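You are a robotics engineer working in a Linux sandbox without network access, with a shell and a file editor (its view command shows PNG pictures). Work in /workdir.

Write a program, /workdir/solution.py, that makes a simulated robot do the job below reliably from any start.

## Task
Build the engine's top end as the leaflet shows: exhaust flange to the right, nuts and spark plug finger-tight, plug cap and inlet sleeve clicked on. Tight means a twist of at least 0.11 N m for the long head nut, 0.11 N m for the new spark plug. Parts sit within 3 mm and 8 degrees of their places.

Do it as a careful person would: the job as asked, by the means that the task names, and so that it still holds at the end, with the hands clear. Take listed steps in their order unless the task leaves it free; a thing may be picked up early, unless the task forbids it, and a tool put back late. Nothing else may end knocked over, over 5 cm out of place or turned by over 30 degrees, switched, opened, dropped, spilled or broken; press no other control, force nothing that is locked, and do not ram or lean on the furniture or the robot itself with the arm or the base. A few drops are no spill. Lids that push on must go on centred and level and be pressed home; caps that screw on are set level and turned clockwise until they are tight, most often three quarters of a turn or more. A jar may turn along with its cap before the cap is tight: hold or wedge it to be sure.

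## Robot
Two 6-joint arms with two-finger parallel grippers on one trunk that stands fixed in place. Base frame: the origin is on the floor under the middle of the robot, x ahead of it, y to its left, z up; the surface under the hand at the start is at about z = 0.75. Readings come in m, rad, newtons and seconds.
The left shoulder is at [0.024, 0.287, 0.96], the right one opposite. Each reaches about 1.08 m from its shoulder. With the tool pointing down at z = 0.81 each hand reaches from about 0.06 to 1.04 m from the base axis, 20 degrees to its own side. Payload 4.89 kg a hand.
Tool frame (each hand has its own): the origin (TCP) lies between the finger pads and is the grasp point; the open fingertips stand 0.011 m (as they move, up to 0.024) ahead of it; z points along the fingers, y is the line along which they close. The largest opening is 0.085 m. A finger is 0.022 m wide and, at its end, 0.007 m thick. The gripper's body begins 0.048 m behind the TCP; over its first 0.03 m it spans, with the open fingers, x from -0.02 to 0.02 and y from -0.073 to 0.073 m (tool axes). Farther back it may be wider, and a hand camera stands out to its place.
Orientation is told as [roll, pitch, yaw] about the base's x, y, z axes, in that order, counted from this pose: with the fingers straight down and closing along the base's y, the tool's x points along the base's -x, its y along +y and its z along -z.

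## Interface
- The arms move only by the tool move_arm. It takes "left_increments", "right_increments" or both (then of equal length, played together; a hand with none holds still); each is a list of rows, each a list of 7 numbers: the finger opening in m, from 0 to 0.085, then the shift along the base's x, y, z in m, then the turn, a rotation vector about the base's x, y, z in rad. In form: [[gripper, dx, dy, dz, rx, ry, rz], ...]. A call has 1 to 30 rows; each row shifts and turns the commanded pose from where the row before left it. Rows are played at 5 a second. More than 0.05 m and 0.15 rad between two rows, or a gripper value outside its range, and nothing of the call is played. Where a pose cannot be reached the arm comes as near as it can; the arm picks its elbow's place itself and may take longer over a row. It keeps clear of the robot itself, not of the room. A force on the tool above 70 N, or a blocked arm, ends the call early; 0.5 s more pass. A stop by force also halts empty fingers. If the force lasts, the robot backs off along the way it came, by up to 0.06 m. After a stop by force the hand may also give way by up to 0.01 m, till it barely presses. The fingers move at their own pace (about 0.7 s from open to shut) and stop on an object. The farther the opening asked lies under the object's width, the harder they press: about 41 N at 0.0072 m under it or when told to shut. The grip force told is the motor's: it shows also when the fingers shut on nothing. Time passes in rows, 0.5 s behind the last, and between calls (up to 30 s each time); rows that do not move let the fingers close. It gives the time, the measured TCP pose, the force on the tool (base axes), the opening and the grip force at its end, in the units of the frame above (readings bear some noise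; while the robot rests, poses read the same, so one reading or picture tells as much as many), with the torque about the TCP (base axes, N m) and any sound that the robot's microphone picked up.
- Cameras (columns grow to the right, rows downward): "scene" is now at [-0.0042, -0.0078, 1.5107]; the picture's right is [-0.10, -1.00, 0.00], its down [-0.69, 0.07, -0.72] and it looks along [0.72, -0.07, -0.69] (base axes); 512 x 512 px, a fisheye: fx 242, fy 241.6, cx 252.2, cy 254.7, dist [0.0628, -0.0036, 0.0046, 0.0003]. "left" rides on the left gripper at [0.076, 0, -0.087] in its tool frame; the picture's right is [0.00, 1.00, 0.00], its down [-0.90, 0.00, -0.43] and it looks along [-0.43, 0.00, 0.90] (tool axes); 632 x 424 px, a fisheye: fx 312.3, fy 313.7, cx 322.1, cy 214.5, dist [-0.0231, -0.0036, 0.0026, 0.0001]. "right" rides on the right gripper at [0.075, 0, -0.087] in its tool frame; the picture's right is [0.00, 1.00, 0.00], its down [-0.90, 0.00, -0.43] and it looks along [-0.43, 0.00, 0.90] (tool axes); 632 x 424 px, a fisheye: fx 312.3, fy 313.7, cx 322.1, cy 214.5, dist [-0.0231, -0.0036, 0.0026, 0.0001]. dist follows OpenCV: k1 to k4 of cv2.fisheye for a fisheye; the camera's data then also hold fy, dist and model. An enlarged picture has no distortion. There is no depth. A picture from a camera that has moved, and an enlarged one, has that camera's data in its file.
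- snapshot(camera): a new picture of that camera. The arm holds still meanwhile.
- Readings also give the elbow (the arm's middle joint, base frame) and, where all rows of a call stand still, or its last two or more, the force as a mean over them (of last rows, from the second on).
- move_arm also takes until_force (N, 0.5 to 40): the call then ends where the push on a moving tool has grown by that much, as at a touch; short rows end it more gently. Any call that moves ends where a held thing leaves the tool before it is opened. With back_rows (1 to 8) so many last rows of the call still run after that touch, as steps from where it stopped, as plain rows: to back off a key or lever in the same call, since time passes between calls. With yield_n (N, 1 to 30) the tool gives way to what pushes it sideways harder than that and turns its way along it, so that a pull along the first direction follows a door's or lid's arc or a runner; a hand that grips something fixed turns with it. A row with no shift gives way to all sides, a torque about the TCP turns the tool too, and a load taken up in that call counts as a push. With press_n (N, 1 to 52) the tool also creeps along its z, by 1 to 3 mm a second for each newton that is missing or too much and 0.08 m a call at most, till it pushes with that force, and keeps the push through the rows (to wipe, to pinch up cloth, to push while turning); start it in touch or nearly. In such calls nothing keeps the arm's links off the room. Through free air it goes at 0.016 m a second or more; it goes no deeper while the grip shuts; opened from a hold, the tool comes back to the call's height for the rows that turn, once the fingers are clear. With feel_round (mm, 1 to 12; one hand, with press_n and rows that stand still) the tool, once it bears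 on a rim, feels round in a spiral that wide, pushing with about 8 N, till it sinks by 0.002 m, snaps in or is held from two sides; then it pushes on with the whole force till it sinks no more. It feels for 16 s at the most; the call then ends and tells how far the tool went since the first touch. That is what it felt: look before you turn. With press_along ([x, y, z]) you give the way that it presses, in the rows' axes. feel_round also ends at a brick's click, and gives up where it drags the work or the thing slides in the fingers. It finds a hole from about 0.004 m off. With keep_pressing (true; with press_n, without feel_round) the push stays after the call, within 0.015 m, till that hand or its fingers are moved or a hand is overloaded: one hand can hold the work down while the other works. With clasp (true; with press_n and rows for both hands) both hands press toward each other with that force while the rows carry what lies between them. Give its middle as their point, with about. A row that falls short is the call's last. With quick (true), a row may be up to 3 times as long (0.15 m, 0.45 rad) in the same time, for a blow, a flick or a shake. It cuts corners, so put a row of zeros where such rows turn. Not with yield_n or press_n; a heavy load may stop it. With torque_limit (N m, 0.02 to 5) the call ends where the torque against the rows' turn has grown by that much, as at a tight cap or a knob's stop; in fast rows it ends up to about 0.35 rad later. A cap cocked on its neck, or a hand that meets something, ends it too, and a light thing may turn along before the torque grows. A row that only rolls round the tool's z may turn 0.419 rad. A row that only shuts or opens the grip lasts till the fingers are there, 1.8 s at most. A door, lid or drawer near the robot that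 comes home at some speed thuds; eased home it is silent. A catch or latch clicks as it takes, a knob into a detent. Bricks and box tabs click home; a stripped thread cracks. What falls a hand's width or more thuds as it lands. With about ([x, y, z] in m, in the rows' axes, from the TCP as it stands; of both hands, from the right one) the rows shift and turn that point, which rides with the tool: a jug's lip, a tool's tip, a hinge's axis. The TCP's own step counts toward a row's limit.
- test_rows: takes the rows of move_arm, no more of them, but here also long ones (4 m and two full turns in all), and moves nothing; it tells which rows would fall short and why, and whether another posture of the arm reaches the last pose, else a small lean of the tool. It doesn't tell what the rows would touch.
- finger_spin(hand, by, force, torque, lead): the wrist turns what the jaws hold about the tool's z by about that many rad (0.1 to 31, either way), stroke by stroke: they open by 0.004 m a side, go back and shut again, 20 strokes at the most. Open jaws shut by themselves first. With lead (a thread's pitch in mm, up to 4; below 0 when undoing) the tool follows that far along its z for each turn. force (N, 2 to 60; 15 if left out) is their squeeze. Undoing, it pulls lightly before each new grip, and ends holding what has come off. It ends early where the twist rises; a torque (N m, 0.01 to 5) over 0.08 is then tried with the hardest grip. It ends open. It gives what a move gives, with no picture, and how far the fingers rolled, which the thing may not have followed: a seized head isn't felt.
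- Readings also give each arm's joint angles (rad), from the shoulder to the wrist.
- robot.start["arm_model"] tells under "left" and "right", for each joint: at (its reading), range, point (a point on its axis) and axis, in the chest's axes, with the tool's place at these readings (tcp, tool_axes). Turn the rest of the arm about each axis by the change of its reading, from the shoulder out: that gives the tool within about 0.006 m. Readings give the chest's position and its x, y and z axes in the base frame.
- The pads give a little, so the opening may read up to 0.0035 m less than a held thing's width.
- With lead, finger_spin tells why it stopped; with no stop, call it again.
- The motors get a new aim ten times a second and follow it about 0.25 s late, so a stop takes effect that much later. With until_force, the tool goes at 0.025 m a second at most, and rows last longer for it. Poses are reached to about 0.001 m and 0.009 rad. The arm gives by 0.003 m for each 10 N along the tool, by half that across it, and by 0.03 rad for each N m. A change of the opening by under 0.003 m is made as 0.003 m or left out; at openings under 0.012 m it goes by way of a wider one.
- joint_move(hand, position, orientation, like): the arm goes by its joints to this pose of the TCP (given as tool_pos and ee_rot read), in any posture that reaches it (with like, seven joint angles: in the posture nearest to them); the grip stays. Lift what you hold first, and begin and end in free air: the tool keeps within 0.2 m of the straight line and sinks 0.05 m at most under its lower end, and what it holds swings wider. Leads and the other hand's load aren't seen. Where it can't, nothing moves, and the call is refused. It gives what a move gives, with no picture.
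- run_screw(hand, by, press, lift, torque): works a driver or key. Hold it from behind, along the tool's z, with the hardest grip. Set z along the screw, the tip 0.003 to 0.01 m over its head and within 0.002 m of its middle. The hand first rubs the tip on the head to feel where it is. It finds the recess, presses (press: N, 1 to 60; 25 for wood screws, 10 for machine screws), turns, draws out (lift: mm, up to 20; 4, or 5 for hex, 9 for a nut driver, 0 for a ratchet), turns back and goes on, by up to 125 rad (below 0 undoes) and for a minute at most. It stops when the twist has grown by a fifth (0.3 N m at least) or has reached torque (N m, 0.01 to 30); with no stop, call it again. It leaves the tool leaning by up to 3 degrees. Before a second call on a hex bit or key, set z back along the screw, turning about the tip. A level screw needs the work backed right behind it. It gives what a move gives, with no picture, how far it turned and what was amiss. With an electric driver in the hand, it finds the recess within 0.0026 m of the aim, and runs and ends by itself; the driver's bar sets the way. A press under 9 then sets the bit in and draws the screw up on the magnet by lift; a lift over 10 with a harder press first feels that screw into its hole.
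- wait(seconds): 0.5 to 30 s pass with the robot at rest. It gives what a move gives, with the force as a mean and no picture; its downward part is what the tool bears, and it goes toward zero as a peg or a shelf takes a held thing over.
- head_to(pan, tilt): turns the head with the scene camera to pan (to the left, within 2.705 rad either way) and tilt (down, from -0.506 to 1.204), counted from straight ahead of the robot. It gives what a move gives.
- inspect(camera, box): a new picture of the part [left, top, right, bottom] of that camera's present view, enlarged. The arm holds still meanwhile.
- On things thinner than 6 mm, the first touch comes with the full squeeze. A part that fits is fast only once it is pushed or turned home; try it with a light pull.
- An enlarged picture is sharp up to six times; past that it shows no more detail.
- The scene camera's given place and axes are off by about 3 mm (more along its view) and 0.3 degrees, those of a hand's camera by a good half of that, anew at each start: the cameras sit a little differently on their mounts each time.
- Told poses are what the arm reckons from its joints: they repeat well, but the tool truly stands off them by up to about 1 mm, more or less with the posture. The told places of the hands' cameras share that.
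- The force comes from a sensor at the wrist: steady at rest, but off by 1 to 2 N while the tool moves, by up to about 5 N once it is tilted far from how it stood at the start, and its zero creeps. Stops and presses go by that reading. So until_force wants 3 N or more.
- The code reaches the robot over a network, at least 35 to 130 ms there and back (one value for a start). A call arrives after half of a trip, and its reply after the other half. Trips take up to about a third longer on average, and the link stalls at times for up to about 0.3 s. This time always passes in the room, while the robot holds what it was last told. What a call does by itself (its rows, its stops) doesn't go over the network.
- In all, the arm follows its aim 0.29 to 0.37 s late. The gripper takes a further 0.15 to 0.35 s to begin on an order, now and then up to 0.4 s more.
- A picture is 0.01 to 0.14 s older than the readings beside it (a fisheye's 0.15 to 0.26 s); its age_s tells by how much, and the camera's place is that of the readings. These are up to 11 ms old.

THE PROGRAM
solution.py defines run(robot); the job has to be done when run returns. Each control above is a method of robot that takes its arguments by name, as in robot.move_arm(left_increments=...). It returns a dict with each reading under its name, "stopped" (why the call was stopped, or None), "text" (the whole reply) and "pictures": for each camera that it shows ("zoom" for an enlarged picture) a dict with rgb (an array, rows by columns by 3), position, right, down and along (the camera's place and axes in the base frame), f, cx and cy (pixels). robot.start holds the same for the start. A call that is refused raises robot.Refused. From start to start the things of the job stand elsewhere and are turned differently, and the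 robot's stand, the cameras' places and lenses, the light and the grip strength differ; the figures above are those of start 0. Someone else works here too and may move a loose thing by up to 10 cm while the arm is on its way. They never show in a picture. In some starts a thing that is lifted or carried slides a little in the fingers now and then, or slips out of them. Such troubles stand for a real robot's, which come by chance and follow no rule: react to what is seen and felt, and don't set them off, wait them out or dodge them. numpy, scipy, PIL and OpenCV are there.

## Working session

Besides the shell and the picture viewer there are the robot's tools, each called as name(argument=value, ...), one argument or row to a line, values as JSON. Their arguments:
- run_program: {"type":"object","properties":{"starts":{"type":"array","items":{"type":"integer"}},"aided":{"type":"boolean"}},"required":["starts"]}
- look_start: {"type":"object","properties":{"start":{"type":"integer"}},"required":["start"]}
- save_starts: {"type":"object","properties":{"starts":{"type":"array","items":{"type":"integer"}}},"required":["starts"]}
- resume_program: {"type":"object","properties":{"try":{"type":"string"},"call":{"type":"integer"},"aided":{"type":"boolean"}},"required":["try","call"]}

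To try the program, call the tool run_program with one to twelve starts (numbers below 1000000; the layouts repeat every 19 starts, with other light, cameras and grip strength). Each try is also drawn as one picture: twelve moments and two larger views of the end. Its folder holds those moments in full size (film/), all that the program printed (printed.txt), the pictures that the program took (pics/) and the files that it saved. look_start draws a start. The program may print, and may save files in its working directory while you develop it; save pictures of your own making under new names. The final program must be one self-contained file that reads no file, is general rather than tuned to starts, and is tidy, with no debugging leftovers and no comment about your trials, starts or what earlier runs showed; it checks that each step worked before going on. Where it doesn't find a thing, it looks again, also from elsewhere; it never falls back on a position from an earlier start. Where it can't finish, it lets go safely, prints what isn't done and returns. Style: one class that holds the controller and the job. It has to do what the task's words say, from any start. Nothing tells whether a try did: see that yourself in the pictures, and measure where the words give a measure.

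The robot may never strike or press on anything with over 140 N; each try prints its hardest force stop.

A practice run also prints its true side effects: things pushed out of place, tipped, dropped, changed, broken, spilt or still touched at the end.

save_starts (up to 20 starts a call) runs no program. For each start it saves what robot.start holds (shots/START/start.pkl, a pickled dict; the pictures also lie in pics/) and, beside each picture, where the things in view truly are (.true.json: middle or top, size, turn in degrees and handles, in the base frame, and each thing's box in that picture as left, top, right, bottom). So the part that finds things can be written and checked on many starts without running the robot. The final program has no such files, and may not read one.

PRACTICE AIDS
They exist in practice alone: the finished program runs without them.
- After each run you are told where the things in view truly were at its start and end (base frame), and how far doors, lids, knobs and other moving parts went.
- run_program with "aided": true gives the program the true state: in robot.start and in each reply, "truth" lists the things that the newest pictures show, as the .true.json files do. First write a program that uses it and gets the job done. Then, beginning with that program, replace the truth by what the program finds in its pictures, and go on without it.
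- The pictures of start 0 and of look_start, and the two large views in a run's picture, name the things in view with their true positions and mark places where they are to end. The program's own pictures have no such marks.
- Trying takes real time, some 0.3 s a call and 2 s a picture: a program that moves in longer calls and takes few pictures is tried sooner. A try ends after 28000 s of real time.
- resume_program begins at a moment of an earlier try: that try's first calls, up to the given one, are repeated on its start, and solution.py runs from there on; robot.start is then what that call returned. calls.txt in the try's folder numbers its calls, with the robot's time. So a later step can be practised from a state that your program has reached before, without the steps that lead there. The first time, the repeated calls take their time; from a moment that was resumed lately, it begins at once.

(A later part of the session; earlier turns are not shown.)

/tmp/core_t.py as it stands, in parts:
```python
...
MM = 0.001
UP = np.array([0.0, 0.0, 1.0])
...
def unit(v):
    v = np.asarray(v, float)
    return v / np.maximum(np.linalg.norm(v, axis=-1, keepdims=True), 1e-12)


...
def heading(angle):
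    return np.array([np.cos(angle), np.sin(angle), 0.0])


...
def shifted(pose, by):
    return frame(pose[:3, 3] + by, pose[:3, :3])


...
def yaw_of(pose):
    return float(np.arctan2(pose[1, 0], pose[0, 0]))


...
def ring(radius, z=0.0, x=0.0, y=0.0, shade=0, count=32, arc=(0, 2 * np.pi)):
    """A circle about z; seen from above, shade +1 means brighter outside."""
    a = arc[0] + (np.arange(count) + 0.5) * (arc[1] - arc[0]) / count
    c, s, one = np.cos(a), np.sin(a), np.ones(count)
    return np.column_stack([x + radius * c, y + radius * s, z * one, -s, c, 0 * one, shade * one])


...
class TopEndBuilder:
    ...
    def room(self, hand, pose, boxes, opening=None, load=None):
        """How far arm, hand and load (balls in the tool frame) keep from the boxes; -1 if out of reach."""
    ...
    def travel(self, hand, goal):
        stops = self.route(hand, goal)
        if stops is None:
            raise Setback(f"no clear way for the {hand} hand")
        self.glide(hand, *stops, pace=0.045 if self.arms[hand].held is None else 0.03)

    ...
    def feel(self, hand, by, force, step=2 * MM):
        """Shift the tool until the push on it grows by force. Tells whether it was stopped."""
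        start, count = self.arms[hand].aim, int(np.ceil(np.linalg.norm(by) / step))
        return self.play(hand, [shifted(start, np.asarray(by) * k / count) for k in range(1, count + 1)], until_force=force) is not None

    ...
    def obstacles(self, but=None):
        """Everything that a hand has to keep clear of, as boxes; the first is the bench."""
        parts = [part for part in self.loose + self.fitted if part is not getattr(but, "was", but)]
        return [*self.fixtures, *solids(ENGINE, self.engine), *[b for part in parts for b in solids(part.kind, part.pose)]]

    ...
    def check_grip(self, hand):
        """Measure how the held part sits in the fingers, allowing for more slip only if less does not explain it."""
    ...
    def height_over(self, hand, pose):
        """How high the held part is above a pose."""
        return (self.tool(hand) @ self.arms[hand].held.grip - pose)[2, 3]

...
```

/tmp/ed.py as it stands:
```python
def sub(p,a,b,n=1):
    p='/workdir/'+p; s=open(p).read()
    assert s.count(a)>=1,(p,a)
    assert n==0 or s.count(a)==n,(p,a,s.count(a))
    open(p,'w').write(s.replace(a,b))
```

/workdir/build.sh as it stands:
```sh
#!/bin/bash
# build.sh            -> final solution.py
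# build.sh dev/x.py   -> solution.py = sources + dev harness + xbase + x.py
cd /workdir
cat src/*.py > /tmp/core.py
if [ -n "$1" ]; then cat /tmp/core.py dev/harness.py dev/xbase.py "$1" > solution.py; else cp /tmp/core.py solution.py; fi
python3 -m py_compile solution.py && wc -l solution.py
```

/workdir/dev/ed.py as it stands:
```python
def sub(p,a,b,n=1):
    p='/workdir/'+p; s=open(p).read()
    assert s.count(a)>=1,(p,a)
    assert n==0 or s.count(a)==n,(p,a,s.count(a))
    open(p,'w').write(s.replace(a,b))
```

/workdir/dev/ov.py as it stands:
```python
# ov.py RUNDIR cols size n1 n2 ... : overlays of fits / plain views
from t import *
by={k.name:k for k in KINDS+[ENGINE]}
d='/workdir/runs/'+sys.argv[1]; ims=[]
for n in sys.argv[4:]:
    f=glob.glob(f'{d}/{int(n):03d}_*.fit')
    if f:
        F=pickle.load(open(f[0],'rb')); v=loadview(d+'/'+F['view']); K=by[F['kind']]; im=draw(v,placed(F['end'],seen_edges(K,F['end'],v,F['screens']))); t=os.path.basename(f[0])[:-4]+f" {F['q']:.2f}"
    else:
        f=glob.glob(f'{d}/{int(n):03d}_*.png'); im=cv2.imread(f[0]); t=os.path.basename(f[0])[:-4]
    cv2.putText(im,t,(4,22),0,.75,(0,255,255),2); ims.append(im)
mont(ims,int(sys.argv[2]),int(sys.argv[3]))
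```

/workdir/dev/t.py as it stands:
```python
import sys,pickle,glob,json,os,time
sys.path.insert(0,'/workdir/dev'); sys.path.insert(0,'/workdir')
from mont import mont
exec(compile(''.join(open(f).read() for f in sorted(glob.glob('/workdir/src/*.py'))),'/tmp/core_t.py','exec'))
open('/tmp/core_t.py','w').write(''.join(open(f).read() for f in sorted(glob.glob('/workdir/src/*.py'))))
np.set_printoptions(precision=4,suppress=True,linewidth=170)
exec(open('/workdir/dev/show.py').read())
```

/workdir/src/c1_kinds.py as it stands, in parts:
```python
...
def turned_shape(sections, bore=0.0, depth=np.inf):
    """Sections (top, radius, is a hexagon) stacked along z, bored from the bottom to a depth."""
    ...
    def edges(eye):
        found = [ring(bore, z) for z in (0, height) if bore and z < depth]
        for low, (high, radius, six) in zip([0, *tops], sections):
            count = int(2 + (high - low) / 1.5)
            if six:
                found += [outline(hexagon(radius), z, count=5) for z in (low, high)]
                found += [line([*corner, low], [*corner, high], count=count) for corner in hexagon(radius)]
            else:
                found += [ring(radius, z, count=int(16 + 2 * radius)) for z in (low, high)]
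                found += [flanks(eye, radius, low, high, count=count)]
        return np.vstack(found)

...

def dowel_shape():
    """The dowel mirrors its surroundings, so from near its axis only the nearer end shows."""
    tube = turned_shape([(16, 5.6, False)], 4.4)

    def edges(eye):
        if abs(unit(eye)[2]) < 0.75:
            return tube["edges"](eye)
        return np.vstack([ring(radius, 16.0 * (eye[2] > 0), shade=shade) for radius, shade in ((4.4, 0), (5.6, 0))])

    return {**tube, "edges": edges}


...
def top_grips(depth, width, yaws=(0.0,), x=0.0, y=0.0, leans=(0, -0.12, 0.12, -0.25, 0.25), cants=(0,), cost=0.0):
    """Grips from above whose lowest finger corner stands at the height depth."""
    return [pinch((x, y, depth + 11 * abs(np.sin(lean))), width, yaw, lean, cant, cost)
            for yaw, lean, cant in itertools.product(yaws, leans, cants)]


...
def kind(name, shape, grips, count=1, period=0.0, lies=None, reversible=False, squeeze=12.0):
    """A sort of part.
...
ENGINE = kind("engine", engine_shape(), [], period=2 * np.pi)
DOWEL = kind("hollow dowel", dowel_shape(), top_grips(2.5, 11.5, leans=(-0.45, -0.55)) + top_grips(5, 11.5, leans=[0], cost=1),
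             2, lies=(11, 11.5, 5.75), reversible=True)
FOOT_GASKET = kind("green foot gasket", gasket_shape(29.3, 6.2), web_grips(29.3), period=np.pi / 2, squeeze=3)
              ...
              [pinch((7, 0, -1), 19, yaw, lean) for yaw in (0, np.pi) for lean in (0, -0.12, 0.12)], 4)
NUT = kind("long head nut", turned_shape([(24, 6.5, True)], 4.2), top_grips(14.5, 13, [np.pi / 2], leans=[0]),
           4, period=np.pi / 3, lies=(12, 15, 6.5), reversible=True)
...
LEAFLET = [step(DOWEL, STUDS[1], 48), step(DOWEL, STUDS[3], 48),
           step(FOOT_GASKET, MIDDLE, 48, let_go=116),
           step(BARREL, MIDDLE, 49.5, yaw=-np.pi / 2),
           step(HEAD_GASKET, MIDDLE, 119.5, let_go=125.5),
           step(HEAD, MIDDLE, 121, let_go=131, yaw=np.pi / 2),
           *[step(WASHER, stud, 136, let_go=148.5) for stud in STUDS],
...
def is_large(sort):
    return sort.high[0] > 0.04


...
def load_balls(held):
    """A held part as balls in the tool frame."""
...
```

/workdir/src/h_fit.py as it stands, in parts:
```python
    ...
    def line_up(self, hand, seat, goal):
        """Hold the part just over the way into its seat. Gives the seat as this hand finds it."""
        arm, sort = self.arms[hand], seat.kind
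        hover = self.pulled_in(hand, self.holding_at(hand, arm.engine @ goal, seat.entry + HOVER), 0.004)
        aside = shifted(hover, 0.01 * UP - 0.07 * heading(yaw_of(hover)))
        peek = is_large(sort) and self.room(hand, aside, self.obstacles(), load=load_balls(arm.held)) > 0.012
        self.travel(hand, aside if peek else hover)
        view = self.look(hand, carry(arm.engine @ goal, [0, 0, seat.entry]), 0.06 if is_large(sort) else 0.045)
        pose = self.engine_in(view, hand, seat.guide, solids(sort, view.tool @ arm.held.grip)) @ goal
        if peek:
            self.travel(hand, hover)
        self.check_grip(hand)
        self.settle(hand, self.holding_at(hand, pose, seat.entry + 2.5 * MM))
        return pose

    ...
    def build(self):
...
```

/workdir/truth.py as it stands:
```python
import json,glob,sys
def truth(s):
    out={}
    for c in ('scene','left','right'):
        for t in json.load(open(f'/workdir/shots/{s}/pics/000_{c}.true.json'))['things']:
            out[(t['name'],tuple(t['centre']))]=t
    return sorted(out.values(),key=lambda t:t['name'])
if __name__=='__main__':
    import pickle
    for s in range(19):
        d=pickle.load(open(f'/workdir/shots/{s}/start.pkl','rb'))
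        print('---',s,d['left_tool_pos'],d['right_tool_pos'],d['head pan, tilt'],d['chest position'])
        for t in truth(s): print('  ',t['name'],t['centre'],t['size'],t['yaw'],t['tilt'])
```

View /tmp/m.png

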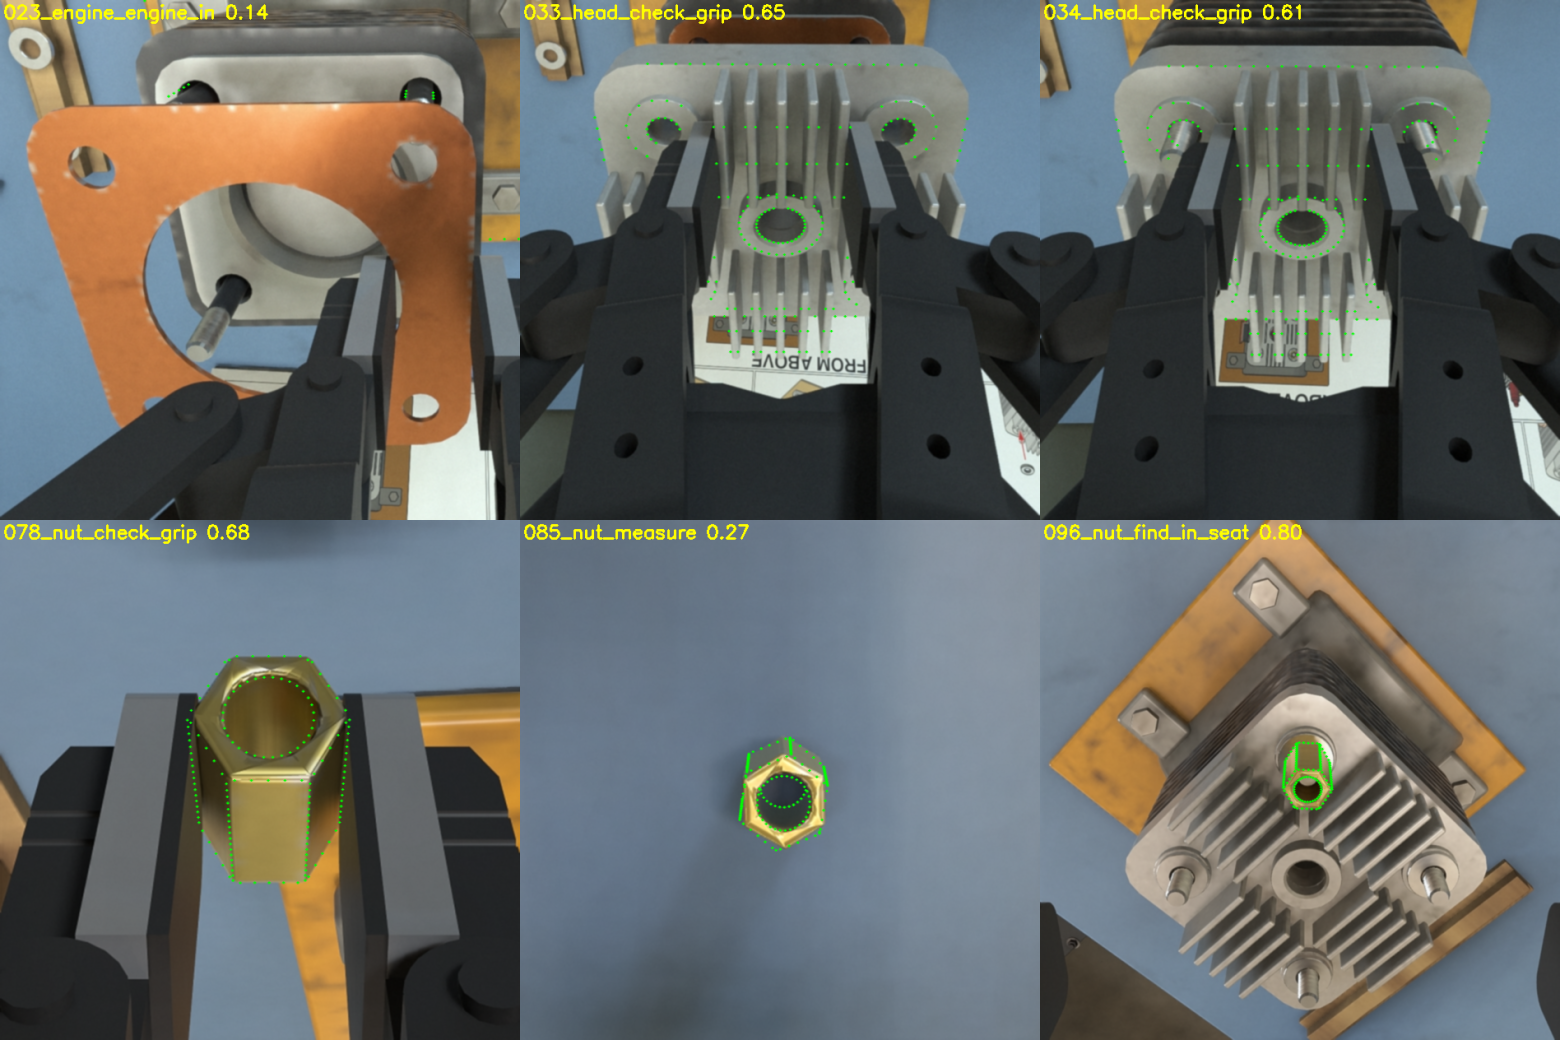

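```bash
cd /workdir/dev && python3 - <<'E'
from ed import sub
sub('src/c1_kinds.py','''def dowel_shape():
    """The dowel mirrors its surroundings, so from near its axis only the nearer end shows."""
    tube = turned_shape([(16, 5.6, False)], 4.4)

    def edges(eye):
        if abs(unit(eye)[2]) < 0.75:
            return tube["edges"](eye)
        return np.vstack([ring(radius, 16.0 * (eye[2] > 0), shade=shade) for radius, shade in ((4.4, 0), (5.6, 0))])

    return {**tube, "edges": edges}
''','''def polished(shape, cone):
    """A tube whose sides mirror their surroundings: from within cone of its axis only the nearer end shows."""
    def edges(eye):
        found = shape["edges"](eye)
        if abs(unit(eye)[2]) < np.cos(cone):
            return found
        return found[found[:, 2] == (found[:, 2].max() if eye[2] > 0 else 0)]

    return {**shape, "edges": edges}
''')
sub('src/c1_kinds.py','''DOWEL = kind("hollow dowel", dowel_shape(), top_grips(2.5, 11.5, leans=(-0.45, -0.55)) + top_grips(5, 11.5, leans=[0], cost=1),
''','''DOWEL = kind("hollow dowel", polished(turned_shape([(16, 5.6, False)], 4.4), 0.72),
             top_grips(2.5, 11.5, leans=(-0.45, -0.55)) + top_grips(5, 11.5, leans=[0], cost=1),
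''')
sub('src/c1_kinds.py','''turned_shape([(24, 6.5, True)], 4.2), top_grips''','''polished(turned_shape([(24, 6.5, True)], 4.2), 0.33), top_grips''')
sub('src/c1_kinds.py',"count=int(16 + 2 * radius))","count=int(20 + 2 * radius))")
sub('src/h_fit.py','''        aside = shifted(hover, 0.01 * UP - 0.07 * heading(yaw_of(hover)))
        peek = is_large(sort) and self.room(hand, aside, self.obstacles(), load=load_balls(arm.held)) > 0.012
        self.travel(hand, aside if peek else hover)
''','''        asides = [shifted(hover, 0.01 * UP + way * heading(yaw_of(hover) + side))
                  for way, side in ((-0.07, 0), (-0.085, 0.9), (-0.085, -0.9), (-0.1, 1.6), (-0.1, -1.6)) if is_large(sort)]
        asides = [pose for pose in asides if self.room(hand, pose, self.obstacles(), load=load_balls(arm.held)) > 0.012]
        self.travel(hand, asides[0] if asides else hover)
''')
sub('src/h_fit.py',"        if peek:\n","        if asides:\n")
sub('src/h_fit.py','''                self.check_grip(hand)
                if self.height_over(hand, pose) < height + 3 * MM:
''','''                if seat.let_go and self.height_over(hand, pose) < height - 1.5 * MM:
                    self.feel(hand, (height - self.height_over(hand, pose)) * UP, 4)
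                self.check_grip(hand)
                if self.height_over(hand, pose) < height + 3 * MM:
''')
E
cd .. && cat > dev/short.py <<'E'
LEAFLET[:]=[LEAFLET[i] for i in (2,3,4,5,14,15,16)]
class Y(X):
    def finish(s,hand,seat,pose,grip):
        r=super().finish(hand,seat,pose,grip); print('  FAST',r); return r
def run(robot):
    Y(robot).build()
E
./build.sh dev/short.py; python3 truth.py | grep -E '^---|plug|sleeve' | cut -c1-110 | head -40
```

```text
1775 solution.py
--- 0 [0.539, 0.1538, 1.1236] [0.5966, -0.4029, 1.1389] [-0.096, 0.766] [-0.0, -0.0001, 0.9601]
   new spark plug [0.683, -0.541, 0.76] [0.024, 0.021, 0.066] -117.0 90
   red plug cap [0.788, -0.367, 0.76] [0.02, 0.02, 0.046] -49.0 90
--- 1 [0.5393, 0.1527, 1.0962] [0.6418, -0.3418, 1.0694] [-0.065, 0.759] [0.0001, 0.0, 0.9602]
   new spark plug [0.628, -0.434, 0.76] [0.024, 0.021, 0.066] 174.0 90
   red plug cap [0.785, -0.304, 0.76] [0.02, 0.02, 0.046] -82.0 90
--- 2 [0.5184, 0.2142, 1.1329] [0.5675, -0.3764, 1.1197] [-0.047, 0.761] [0.0001, -0.0001, 0.96]
   inlet sleeve [0.776, -0.326, 0.766] [0.037, 0.037, 0.032] 3.0 0
   new spark plug [0.717, -0.387, 0.76] [0.024, 0.021, 0.066] -171.0 90
   red plug cap [0.831, -0.3, 0.76] [0.02, 0.02, 0.046] -61.0 90
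--- 3 [0.5486, 0.1157, 1.0951] [0.4752, -0.2974, 1.1536] [-0.124, 0.752] [-0.0, -0.0001, 0.96]
   inlet sleeve [0.803, -0.492, 0.766] [0.037, 0.037, 0.032] -160.0 0
   new spark plug [0.66, -0.41, 0.789] [0.024, 0.021, 0.066] -90.0 0
   red plug cap [0.898, -0.329, 0.76] [0.02, 0.02, 0.046] 120.0 90
--- 4 [0.5455, 0.1295, 1.1415] [0.607, -0.4769, 1.1203] [-0.295, 0.929] [0.0, 0.0, 0.9598]
   new spark plug [0.711, -0.436, 0.76] [0.024, 0.021, 0.066] -88.0 95
   red plug cap [0.885, -0.395, 0.76] [0.02, 0.02, 0.046] -5.0 90
--- 5 [0.5416, 0.1469, 1.1369] [0.5975, -0.3694, 1.0843] [-0.133, 0.752] [0.0002, 0.0, 0.96]
   new spark plug [0.629, -0.438, 0.76] [0.024, 0.021, 0.066] 136.0 90
   red plug cap [0.693, -0.332, 0.76] [0.02, 0.02, 0.046] -167.0 90
--- 6 [0.5207, 0.2076, 1.1039] [0.4688, -0.3071, 1.1389] [-0.206, 0.805] [0.0001, 0.0, 0.9599]
   inlet sleeve [0.923, -0.4, 0.766] [0.037, 0.037, 0.032] 138.0 0
   new spark plug [0.709, -0.447, 0.76] [0.024, 0.021, 0.066] -80.0 90
   red plug cap [0.864, -0.287, 0.76] [0.02, 0.02, 0.046] 104.0 90
--- 7 [0.4687, 0.0741, 1.1507] [0.6088, -0.4507, 1.0836] [-0.171, 0.745] [-0.0, 0.0001, 0.96]
   inlet sleeve [0.8, -0.485, 0.766] [0.037, 0.037, 0.032] 168.0 0
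   new spark plug [0.741, -0.451, 0.759] [0.024, 0.021, 0.066] -169.0 99
   red plug cap [0.939, -0.383, 0.76] [0.02, 0.02, 0.046] -57.0 90
--- 8 [0.5512, 0.1011, 1.1157] [0.634, -0.3605, 1.0639] [-0.157, 0.82] [-0.0002, 0.0, 0.96]
   new spark plug [0.81, -0.476, 0.76] [0.024, 0.021, 0.066] 151.0 90
   red plug cap [0.88, -0.393, 0.76] [0.02, 0.02, 0.046] -15.0 90
--- 9 [0.6625, 0.3559, 1.0773] [0.5114, -0.2291, 1.0784] [0.318, 0.429] [-0.0001, -0.0, 0.9599]
   new spark plug [0.625, -0.283, 0.76] [0.024, 0.021, 0.066] 108.0 90
   red plug cap [0.821, -0.294, 0.76] [0.02, 0.02, 0.046] 55.0 90
--- 10 [0.5713, 0.165, 1.1316] [0.6779, -0.3523, 1.0722] [-0.168, 0.744] [0.0001, -0.0001, 0.9601]
   inlet sleeve [0.71, -0.412, 0.766] [0.037, 0.037, 0.032] -161.0 0
   new spark plug [0.682, -0.35, 0.76] [0.024, 0.021, 0.066] 87.0 90
   red plug cap [0.847, -0.352, 0.76] [0.02, 0.02, 0.046] -24.0 90
--- 11 [0.554, 0.0831, 1.0905] [0.5441, -0.3579, 1.085] [-0.11, 0.745] [0.0002, -0.0001, 0.9601]
   new spark plug [0.695, -0.568, 0.76] [0.024, 0.021, 0.066] 146.0 90
```

run_program(
  starts=[1,2],
)

```text
start 1: the program ran to its end; ended at 216 s after 102 calls; force stops 0; side effects: none; picture: runs/023_start1/film.png
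truly, at the start (base frame, m): green foot gasket middle [0.801, 0.263, 0.763], turned -90.0 degrees; cylinder barrel middle [0.673, 0.119, 0.785], turned -89.0 degrees; copper head gasket middle [0.682, 0.265, 0.763], turned -90.0 degrees; cylinder head middle [0.828, 0.123, 0.765], turned 75.0 degrees; hollow dowel middle [0.73, -0.28, 0.758], turned -70.0 degrees; hollow dowel middle [0.634, 0.019, 0.758], turned -2.0 degrees; head washer middle [0.743, -0.218, 0.763], turned -90.0 degrees; head washer middle [0.651, -0.218, 0.763], turned -90.0 degrees; head washer middle [0.697, -0.218, 0.763], turned -90.0 degrees; head washer middle [0.789, -0.218, 0.763], turned -90.0 degrees; long head nut middle [0.659, -0.317, 0.756], turned -148.0 degrees; long head nut middle [0.627, -0.143, 0.756], turned -45.0 degrees; long head nut middle [0.875, -0.275, 0.756], turned 49.0 degrees; long head nut middle [0.615, -0.264, 0.756], turned 47.0 degrees; new spark plug middle [0.628, -0.434, 0.76], turned 174.0 degrees; red plug cap middle [0.785, -0.304, 0.76], turned -82.0 degrees
truly, at the end (base frame, m): green foot gasket middle [0.776, -0.069, 0.799], turned -179.0 degrees; cylinder barrel middle [0.673, 0.119, 0.785], turned -89.0 degrees; copper head gasket middle [0.682, 0.265, 0.763], turned -90.0 degrees; cylinder head middle [0.828, 0.123, 0.765], turned 75.0 degrees; hollow dowel middle [0.73, -0.28, 0.758], turned -70.0 degrees; hollow dowel middle [0.634, 0.019, 0.758], turned -2.0 degrees; head washer middle [0.743, -0.218, 0.763], turned -90.0 degrees; head washer middle [0.651, -0.218, 0.763], turned -90.0 degrees; head washer middle [0.697, -0.218, 0.763], turned -90.0 degrees; head washer middle [0.789, -0.218, 0.763], turned -90.0 degrees; long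 head nut middle [0.659, -0.317, 0.756], turned -148.0 degrees; long head nut middle [0.627, -0.143, 0.756], turned -45.0 degrees; long head nut middle [0.875, -0.275, 0.756], turned 49.0 degrees; long head nut middle [0.615, -0.264, 0.756], turned 47.0 degrees; new spark plug middle [0.628, -0.434, 0.76], turned 174.0 degrees; red plug cap middle [0.785, -0.304, 0.76], turned -82.0 degrees
 green foot gasket cannot be taken hold of again.
 177.5 #75 l jaws 90.2: tcp [  9.7   0.2 175.8] F [ 0.3  0.4 -0.9] gap 85.2/0.0 
    fit 027_engine_engine_in q 0.75 d [ 0.7 -0.2  0.1] t [-0. -0.  0.]
    fit 028_gasket_find_in_seat q 0.36 d [0.5 0.6 0.4] t [-0.   0.1  0.1]
    fit 029_gasket_find_in_seat q 0.57 d [-0.2  0.3 -3.8] t [ 0.1 -0.2  0.1]
  SEAT green foot gasket (array([-0.2,  0.3,  3.2]), np.float64(0.2))
Trying again: the green foot gasket cannot be taken hold of again.
 183.9 #80 l jaws 90.2: tcp [  9.7   0.2 175.8] F [ 0.4  0.4 -0.9] gap 85.2/0.1 
    fit 030_engine_engine_in q 0.75 d [ 0.7 -0.1  0.1] t [-0. -0.  0.]
    fit 031_gasket_find_in_seat q 0.37 d [0.5 0.6 0.5] t [0.  0.1 0.1]
    fit 032_gasket_find_in_seat q 0.56 d [-0.2  0.4 -3.7] t [ 0.1 -0.1  0.1]
  SEAT green foot gasket (array([-0.2,  0.4,  3.3]), np.float64(0.2))
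Trying again: the green foot gasket cannot be taken hold of again.
 190.3 #85 l jaws 90.2: tcp [  9.7   0.2 175.8] F [ 0.4  0.2 -0.9] gap 85.2/0.1 
    fit 033_engine_engine_in q 0.75 d [ 0.7 -0.2  0.1] t [-0. -0. -0.]
    fit 034_gasket_find_in_seat q 0.36 d [0.5 0.6 0.4] t [-0.   0.2  0.1]
    fit 035_gasket_find_in_seat q 0.58 d [-0.2  0.3 -3.7] t [ 0.1 -0.1  0.1]
  SEAT green foot gasket (array([-0.2,  0.3,  3.3]), np.float64(0.2))
Trying again: the green foot gasket cannot be taken hold of again.
 196.8 #90 l jaws 90.2: tcp [  9.7   0.2 175.8] F [ 0.2  0.4 -1.1] gap 85.2/0.2 
    fit 036_engine_engine_in q 0.76 d [ 0.7 -0.2  0.1] t [-0. -0.  0.]
    fit 037_gasket_find_in_seat q 0.34 d [0.5 0.5 0.5] t [0.  0.1 0.1]
    fit 038_gasket_find_in_seat q 0.56 d [-0.2  0.4 -3.7] t [ 0.1 -0.1  0.1]
  SEAT green foot gasket (array([-0.2,  0.4,  3.3]), np.float64(0.2))
Trying again: the green foot gasket cannot be taken hold of again.
 203.1 #95 l jaws 90.2: tcp [  9.7   0.2 175.8] F [ 0.4  0.2 -0.9] gap 85.2/0.1 
    fit 039_engine_engine_in q 0.74 d [ 0.7 -0.1  0.1] t [-0. -0.  0.]
    fit 040_gasket_find_in_seat q 0.34 d [0.5 0.6 0.4] t [0.  0.1 0.1]
    fit 041_gasket_find_in_seat q 0.59 d [-0.2  0.3 -3.8] t [ 0.1 -0.2  0.1]
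  SEAT green foot gasket (array([-0.2,  0.3,  3.2]), np.float64(0.2))
Trying again: the green foot gasket cannot be taken hold of again.
 209.3 #100 l jaws 90.2: tcp [  9.7   0.2 175.8] F [ 0.3  0.3 -1.1] gap 85.2/0.0 
Stopped: the green foot gasket could not be fitted.
Not done: green foot gasket, cylinder barrel, copper head gasket, cylinder head, new spark plug, red plug cap, inlet sleeve.

start 2: the program ran to its end; ended at 220 s after 102 calls; force stops 0; side effects: none; picture: runs/023_start2/film.png
truly, at the start (base frame, m): green foot gasket middle [0.805, 0.265, 0.763], turned -90.0 degrees; cylinder barrel middle [0.685, 0.099, 0.785], turned -50.0 degrees; copper head gasket middle [0.682, 0.265, 0.763], turned -90.0 degrees; cylinder head middle [0.859, 0.142, 0.765], turned 7.0 degrees; hollow dowel middle [0.643, -0.517, 0.758], turned 116.0 degrees; hollow dowel middle [0.72, -0.322, 0.758], turned 1.0 degrees; head washer middle [0.743, -0.218, 0.763], turned -90.0 degrees; head washer middle [0.651, -0.218, 0.763], turned -90.0 degrees; head washer middle [0.697, -0.218, 0.763], turned -90.0 degrees; head washer middle [0.789, -0.218, 0.763], turned -90.0 degrees; long head nut middle [0.677, -0.313, 0.756], turned -111.0 degrees; long head nut middle [0.651, -0.268, 0.756], turned -167.0 degrees; long head nut middle [0.751, -0.257, 0.756], turned 58.0 degrees; new spark plug middle [0.717, -0.387, 0.76], turned -171.0 degrees; red plug cap middle [0.831, -0.3, 0.76], turned -61.0 degrees; inlet sleeve middle [0.776, -0.326, 0.766], turned 3.0 degrees
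truly, at the end (base frame, m): green foot gasket middle [0.775, -0.071, 0.85], turned -180.0 degrees; cylinder barrel middle [0.685, 0.099, 0.785], turned -50.0 degrees; copper head gasket middle [0.682, 0.265, 0.763], turned -90.0 degrees; cylinder head middle [0.859, 0.142, 0.765], turned 7.0 degrees; hollow dowel middle [0.643, -0.517, 0.758], turned 116.0 degrees; hollow dowel middle [0.72, -0.322, 0.758], turned 1.0 degrees; head washer middle [0.743, -0.218, 0.763], turned -90.0 degrees; head washer middle [0.651, -0.218, 0.763], turned -90.0 degrees; head washer middle [0.697, -0.218, 0.763], turned -90.0 degrees; head washer middle [0.789, -0.218, 0.763], turned -90.0 degrees; long head nut middle [0.677, -0.313, 0.756], turned -111.0 degrees; long head nut middle [0.651, -0.268, 0.756], turned -167.0 degrees; long head nut middle [0.873, -0.177, 0.756], turned -39.0 degrees; long head nut middle [0.751, -0.257, 0.756], turned 58.0 degrees; new spark plug middle [0.717, -0.387, 0.76], turned -171.0 degrees; red plug cap middle [0.831, -0.3, 0.76], turned -61.0 degrees
ket_find_in_seat q 0.10 d [-0.3  0.3 -1.8] t [ 0.1 -0.5  0. ]
    fit 130_gasket_find_in_seat q 0.19 d [-0.5  0.1 -7.1] t [-0.1 -0.4  0. ]
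    fit 131_gasket_find_in_seat q 0.10 d [-0.1 -0.  -1.3] t [-0.  -0.2 -0. ]
    fit 132_gasket_find_in_seat q 0.07 d [-0.1 -0.3 -0.5] t [-0.4 -0.2  0. ]
    fit 133_gasket_find_in_seat q 0.16 d [-0.2  0.7 -2.8] t [ 0.9 -0.2 -0.1]
    fit 134_gasket_find_in_seat q 0.16 d [-0.1  0.   0.1] t [-0.1 -0.2 -0. ]
    fit 135_gasket_find_in_seat q 0.17 d [ 0.   0.1 -1. ] t [ 0.4  0.  -0. ]
    fit 136_gasket_find_in_seat q 0.10 d [-0.3  0.1 -5.6] t [ 0.2 -0.7 -0. ]
  SEAT green foot gasket (array([-0.6,  0. , -3.6]), np.float64(0.6))
Trying again: the green foot gasket cannot be taken hold of again.
 206.9 #95 l jaws 89.8: tcp [  8.9   0.1 175.8] F [-1.1  0.6  2. ] gap 84.8/0.0 
    fit 137_engine_engine_in q 0.77 d [ 1.2 -0.6 -0.1] t [0. 0. 0.]
    fit 138_gasket_find_in_seat q 0.37 d [-0.6  0.  -3.6] t [-0.1 -0.6  0. ]
    fit 139_gasket_find_in_seat q 0.23 d [-0.1 -0.1 -0.3] t [ 0.1 -0.1 -0. ]
    fit 140_gasket_find_in_seat q 0.19 d [-0.7 -0.  -4.4] t [ 0.  -0.7  0. ]
    fit 141_gasket_find_in_seat q 0.02 d [0.  0.  0.2] t [ 0.  0. -0.]
    fit 142_gasket_find_in_seat q 0.17 d [ 0.2 -0.2  3.1] t [-0.3  0.1 -0. ]
    fit 143_gasket_find_in_seat q 0.20 d [-0.2  0.2 -2.2] t [ 0.1 -0.2  0. ]
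    fit 144_gasket_find_in_seat q 0.09 d [-0.2  0.1 -2.1] t [ 0.1 -0.3 -0. ]
    fit 145_gasket_find_in_seat q 0.13 d [0.1 0.  2.3] t [ 0.1 -0.3 -0. ]
    fit 146_gasket_find_in_seat q 0.12 d [-0.4  0.2 -3.3] t [ 0.  -0.5  0.1]
    fit 147_gasket_find_in_seat q 0.20 d [-0.5  0.1 -7. ] t [-0.2 -0.4  0. ]
    fit 148_gasket_find_in_seat q 0.09 d [0.1 0.2 2.6] t [ 0.2  0.2 -0. ]
    fit 149_gasket_find_in_seat q 0.11 d [-0.  -0.2 -1.6] t [-0.3 -0.1  0. ]
    fit 150_gasket_find_in_seat q 0.19 d [-0.1  0.7 -2.9] t [ 0.9 -0.1 -0.1]
    fit 151_gasket_find_in_seat q 0.16 d [-0.1 -0.  -0. ] t [-0.1 -0.2  0. ]
    fit 152_gasket_find_in_seat q 0.18 d [ 0.   0.1 -1. ] t [ 0.3  0.  -0. ]
    fit 153_gasket_find_in_seat q 0.18 d [-0. -0. -0.] t [-0.   0.1  0. ]
  SEAT green foot gasket (array([-0.6,  0. , -3.6]), np.float64(0.6))
Trying again: the green foot gasket cannot be taken hold of again.
 214.0 #100 l jaws 89.8: tcp [  8.9   0.1 175.8] F [-1.   0.7  1.9] gap 84.8/0.2 
Stopped: the green foot gasket could not be fitted.
Not done: green foot gasket, cylinder barrel, copper head gasket, cylinder head, new spark plug, red plug cap, inlet sleeve.
```

```bash
cd /workdir; sed -n '1,45p' runs/023_start1/printed.txt | cut -c1-200 | grep -v stock; sed -n '1,52p' runs/023_start2/printed.txt | cut -c1-200 | grep -v stock; cd dev; python3 ov.py 023_start1 3 520 27 28 29; cp /tmp/m.png /tmp/m1.png; python3 ov.py 023_start2 3 520 137 138 145; python3 -c "
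import cv2,numpy as np
cv2.imwrite('/tmp/m.png',np.vstack([cv2.imread('/tmp/m1.png'),cv2.imread('/tmp/m.png')]))"
```

```text
cal left 0.86 [ 0.7745 -0.0704  0.7509]
cal right 0.86 [ 0.7741 -0.0702  0.7507]
STATE n0 call 38 clock 109.9
===== 0 green foot gasket
    fit 012_gasket_measure q 1.00 d [-0.5 -1.7 -0.2] t [-0.   0.   0.4]
  pick green foot gasket left at [ 25.2 334.2  12.5] lean 6 w 18/27 cost 0.7 -> seat
    fit 013_gasket_measure q 0.93 d [0.9 0.4 0.3] t [-0. -0.  0.]
 131.4 #45 l until_force=6: tcp [-12.9 335.3  33.1] F [ 0.5  0.1 -0.6] gap 26.8/0.0 
 134.4 #47 l jaws 14.8: tcp [-12.6 335.4  32.4] F [1.  0.5 0.2] gap 17.9/17.7 
    fit 014_gasket_check_grip q 0.87 d [-0.8  0.3  0.1] t [-0.1  0.  -1.3]
    fit 015_engine_engine_in q 0.61 d [ 1.1 -0.2  0.1] t [-0.  0. -0.]
    fit 016_gasket_check_grip q 0.86 d [-0. -0. -0.] t [-0.1 -0.1 -0.1]
 151.4 #57 l settled [ 0.4 -0.  -0.1]: tcp [  3.   38.  175.8] part [  2.   -0.3 155.4] F [ 0.3 -0.1 -1. ] gap 17.9/17.9 
 154.9 #58 l until_force=5: tcp [  3.1  38.2 137.1] part [  2.1  -0.1 116.7] F [ 1.   0.1 -0.7] gap 17.9/17.8 
    fit 017_gasket_check_grip q 0.75 d [-0.2  0.2  0. ] t [-0.2 -0.1 -0.2]
 156.8 #60 l jaws 22.9: tcp [  3.1  38.2 137.3] F [ 0.7 -0.2 -0.4] gap 22.4/0.0 
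  FAST True
    fit 018_engine_engine_in q 0.74 d [ 0.8 -0.2  0.1] t [-0. -0. -0.]
    fit 019_gasket_find_in_seat q 0.37 d [0.4 0.6 0.6] t [-0.   0.1  0.1]
    fit 020_gasket_find_in_seat q 0.58 d [-0.2  0.3 -3.6] t [ 0.1 -0.2  0.1]
  SEAT green foot gasket (array([-0.2,  0.3,  3.4]), np.float64(0.2))
Trying again: the green foot gasket cannot be taken hold of again.
 164.4 #65 l jaws 90.2: tcp [  9.7   0.2 175.8] F [ 0.2  0.3 -0.8] gap 85.2/0.1 
    fit 021_engine_engine_in q 0.74 d [ 0.7 -0.1  0.1] t [-0. -0.  0.]
    fit 022_gasket_find_in_seat q 0.34 d [0.5 0.6 0.4] t [0.  0.1 0.1]
    fit 023_gasket_find_in_seat q 0.56 d [-0.2  0.4 -3.7] t [ 0.1 -0.1  0.1]
  SEAT green foot gasket (array([-0.2,  0.4,  3.3]), np.float64(0.2))
Trying again: the green foot gasket cannot be taken hold of again.
 171.0 #70 l jaws 90.2: tcp [  9.7   0.2 175.8] F [ 0.2  0.3 -0.7] gap 85.2/0.0 
    fit 024_engine_engine_in q 0.74 d [ 0.7 -0.1  0.1] t [-0. -0. -0.]
    fit 025_gasket_find_in_seat q 0.36 d [0.5 0.6 0.4] t [0.  0.2 0.1]
    fit 026_gasket_find_in_seat q 0.59 d [-0.2  0.3 -3.7] t [ 0.1 -0.2  0.1]
  SEAT green foot gasket (array([-0.2,  0.3,  3.3]), np.float64(0.2))
Trying again: the green foot gasket cannot be taken hold of again.
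cal left 0.83 [ 0.7742 -0.0695  0.7499]
cal right 0.89 [ 0.7742 -0.0698  0.7504]
STATE n0 call 38 clock 110.5
===== 0 green foot gasket
    fit 012_gasket_measure q 1.00 d [-1.   0.3 -0.7] t [-0. -0.  0.]
  pick green foot gasket left at [ 29.3 336.4  12.1] lean 6 w 18/27 cost 0.7 -> seat
    fit 013_gasket_measure q 0.93 d [ 1.2 -0.3 -0.1] t [0. 0. 0.]
 131.1 #45 l until_force=6: tcp [ -7.6 335.9  31.4] F [-0.2 -0.4  1.2] gap 27.2/0.2 
 133.8 #47 l jaws 14.8: tcp [ -7.7 335.9  31.5] F [-0.4  0.   2.2] gap 17.6/16.9 
    fit 014_gasket_check_grip q 0.90 d [ 0.4 -0.2  0.1] t [-0.  -0.  -0.4]
    fit 015_engine_engine_in q 0.57 d [ 1.1 -0.4  0.1] t [-0.  0.  0.]
    fit 016_gasket_check_grip q 0.85 d [ 0.2 -0.1  0.2] t [ 0.   0.1 -0.1]
 149.9 #57 l settled [-0.1  0.6 -0. ]: tcp [  1.9  38.9 175.3] part [  1.2   0.5 154.9] F [-0.1 -0.4  1. ] gap 17.6/16.7 
 153.5 #58 l until_force=5: tcp [  1.9  39.2 136.5] part [  1.2   0.8 116.1] F [-0.4 -0.9  0.5] gap 17.6/17.3 
    fit 017_gasket_check_grip q 0.76 d [-0.1  0.1 -0.2] t [-0.1 -0.  -0. ]
 155.4 #60 l jaws 22.6: tcp [  2.   39.1 136.6] F [-0.3 -0.4  0.9] gap 22.3/0.0 
  FAST True
    fit 018_engine_engine_in q 0.75 d [ 1.3 -0.5 -0.2] t [-0.  0. -0.]
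    fit 019_gasket_find_in_seat q 0.37 d [-0.6 -0.  -3.4] t [-0.1 -0.5  0. ]
    fit 020_gasket_find_in_seat q 0.24 d [-0.  -0.1 -0.5] t [-0.  -0.1  0. ]
    fit 021_gasket_find_in_seat q 0.26 d [-0.7  0.  -4.5] t [-0.  -0.6  0. ]
    fit 022_gasket_find_in_seat q 0.02 d [0.  0.  0.1] t [ 0.  0. -0.]
    fit 023_gasket_find_in_seat q 0.19 d [ 0.2 -0.2  2.9] t [-0.2  0.1 -0. ]
    fit 024_gasket_find_in_seat q 0.20 d [-0.1  0.2 -2.3] t [ 0.1 -0.1  0. ]
    fit 025_gasket_find_in_seat q 0.05 d [-0.2  0.2 -2.3] t [ 0.1 -0.3 -0. ]
    fit 026_gasket_find_in_seat q 0.12 d [0.3 0.1 4.3] t [ 0.2  0.1 -0. ]
    fit 027_gasket_find_in_seat q 0.20 d [-0.2  0.3 -1. ] t [ 0.1 -0.5  0. ]
    fit 028_gasket_find_in_seat q 0.15 d [-0.4  0.1 -7.6] t [0.  0.3 0. ]
    fit 029_gasket_find_in_seat q 0.12 d [-0.2 -0.1 -1.3] t [-0.1 -0.3 -0. ]
    fit 030_gasket_find_in_seat q 0.08 d [-0.  -0.2 -0.6] t [-0.1 -0.1  0. ]
    fit 031_gasket_find_in_seat q 0.18 d [-0.1  0.6 -2.9] t [ 0.8 -0.2 -0.1]
    fit 032_gasket_find_in_seat q 0.16 d [-0.1  0.  -0.4] t [-0.  -0.2 -0. ]
    fit 033_gasket_find_in_seat q 0.18 d [ 0.   0.1 -1. ] t [ 0.5 -0.  -0. ]
    fit 034_gasket_find_in_seat q 0.17 d [-0.   0.  -0.1] t [-0.  -0.1  0. ]
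  SEAT green foot gasket (array([-0.6, -0. , -3.4]), np.float64(0.5))
Trying again: the green foot gasket cannot be taken hold of again.
 163.6 #65 l jaws 89.8: tcp [  8.9   0.1 175.8] F [-0.8  0.7  1.9] gap 84.8/0.0 
    fit 035_engine_engine_in q 0.76 d [ 1.2 -0.6 -0.1] t [0. 0. 0.]
    fit 036_gasket_find_in_seat q 0.38 d [-0.6 -0.1 -3.4] t [-0.1 -0.5  0. ]
    fit 037_gasket_find_in_seat q 0.27 d [-0.1 -0.  -0.3] t [ 0.  -0.1 -0. ]
    fit 038_gasket_find_in_seat q 0.28 d [-0.7 -0.1 -4.4] t [ 0.2 -0.6 -0. ]
```

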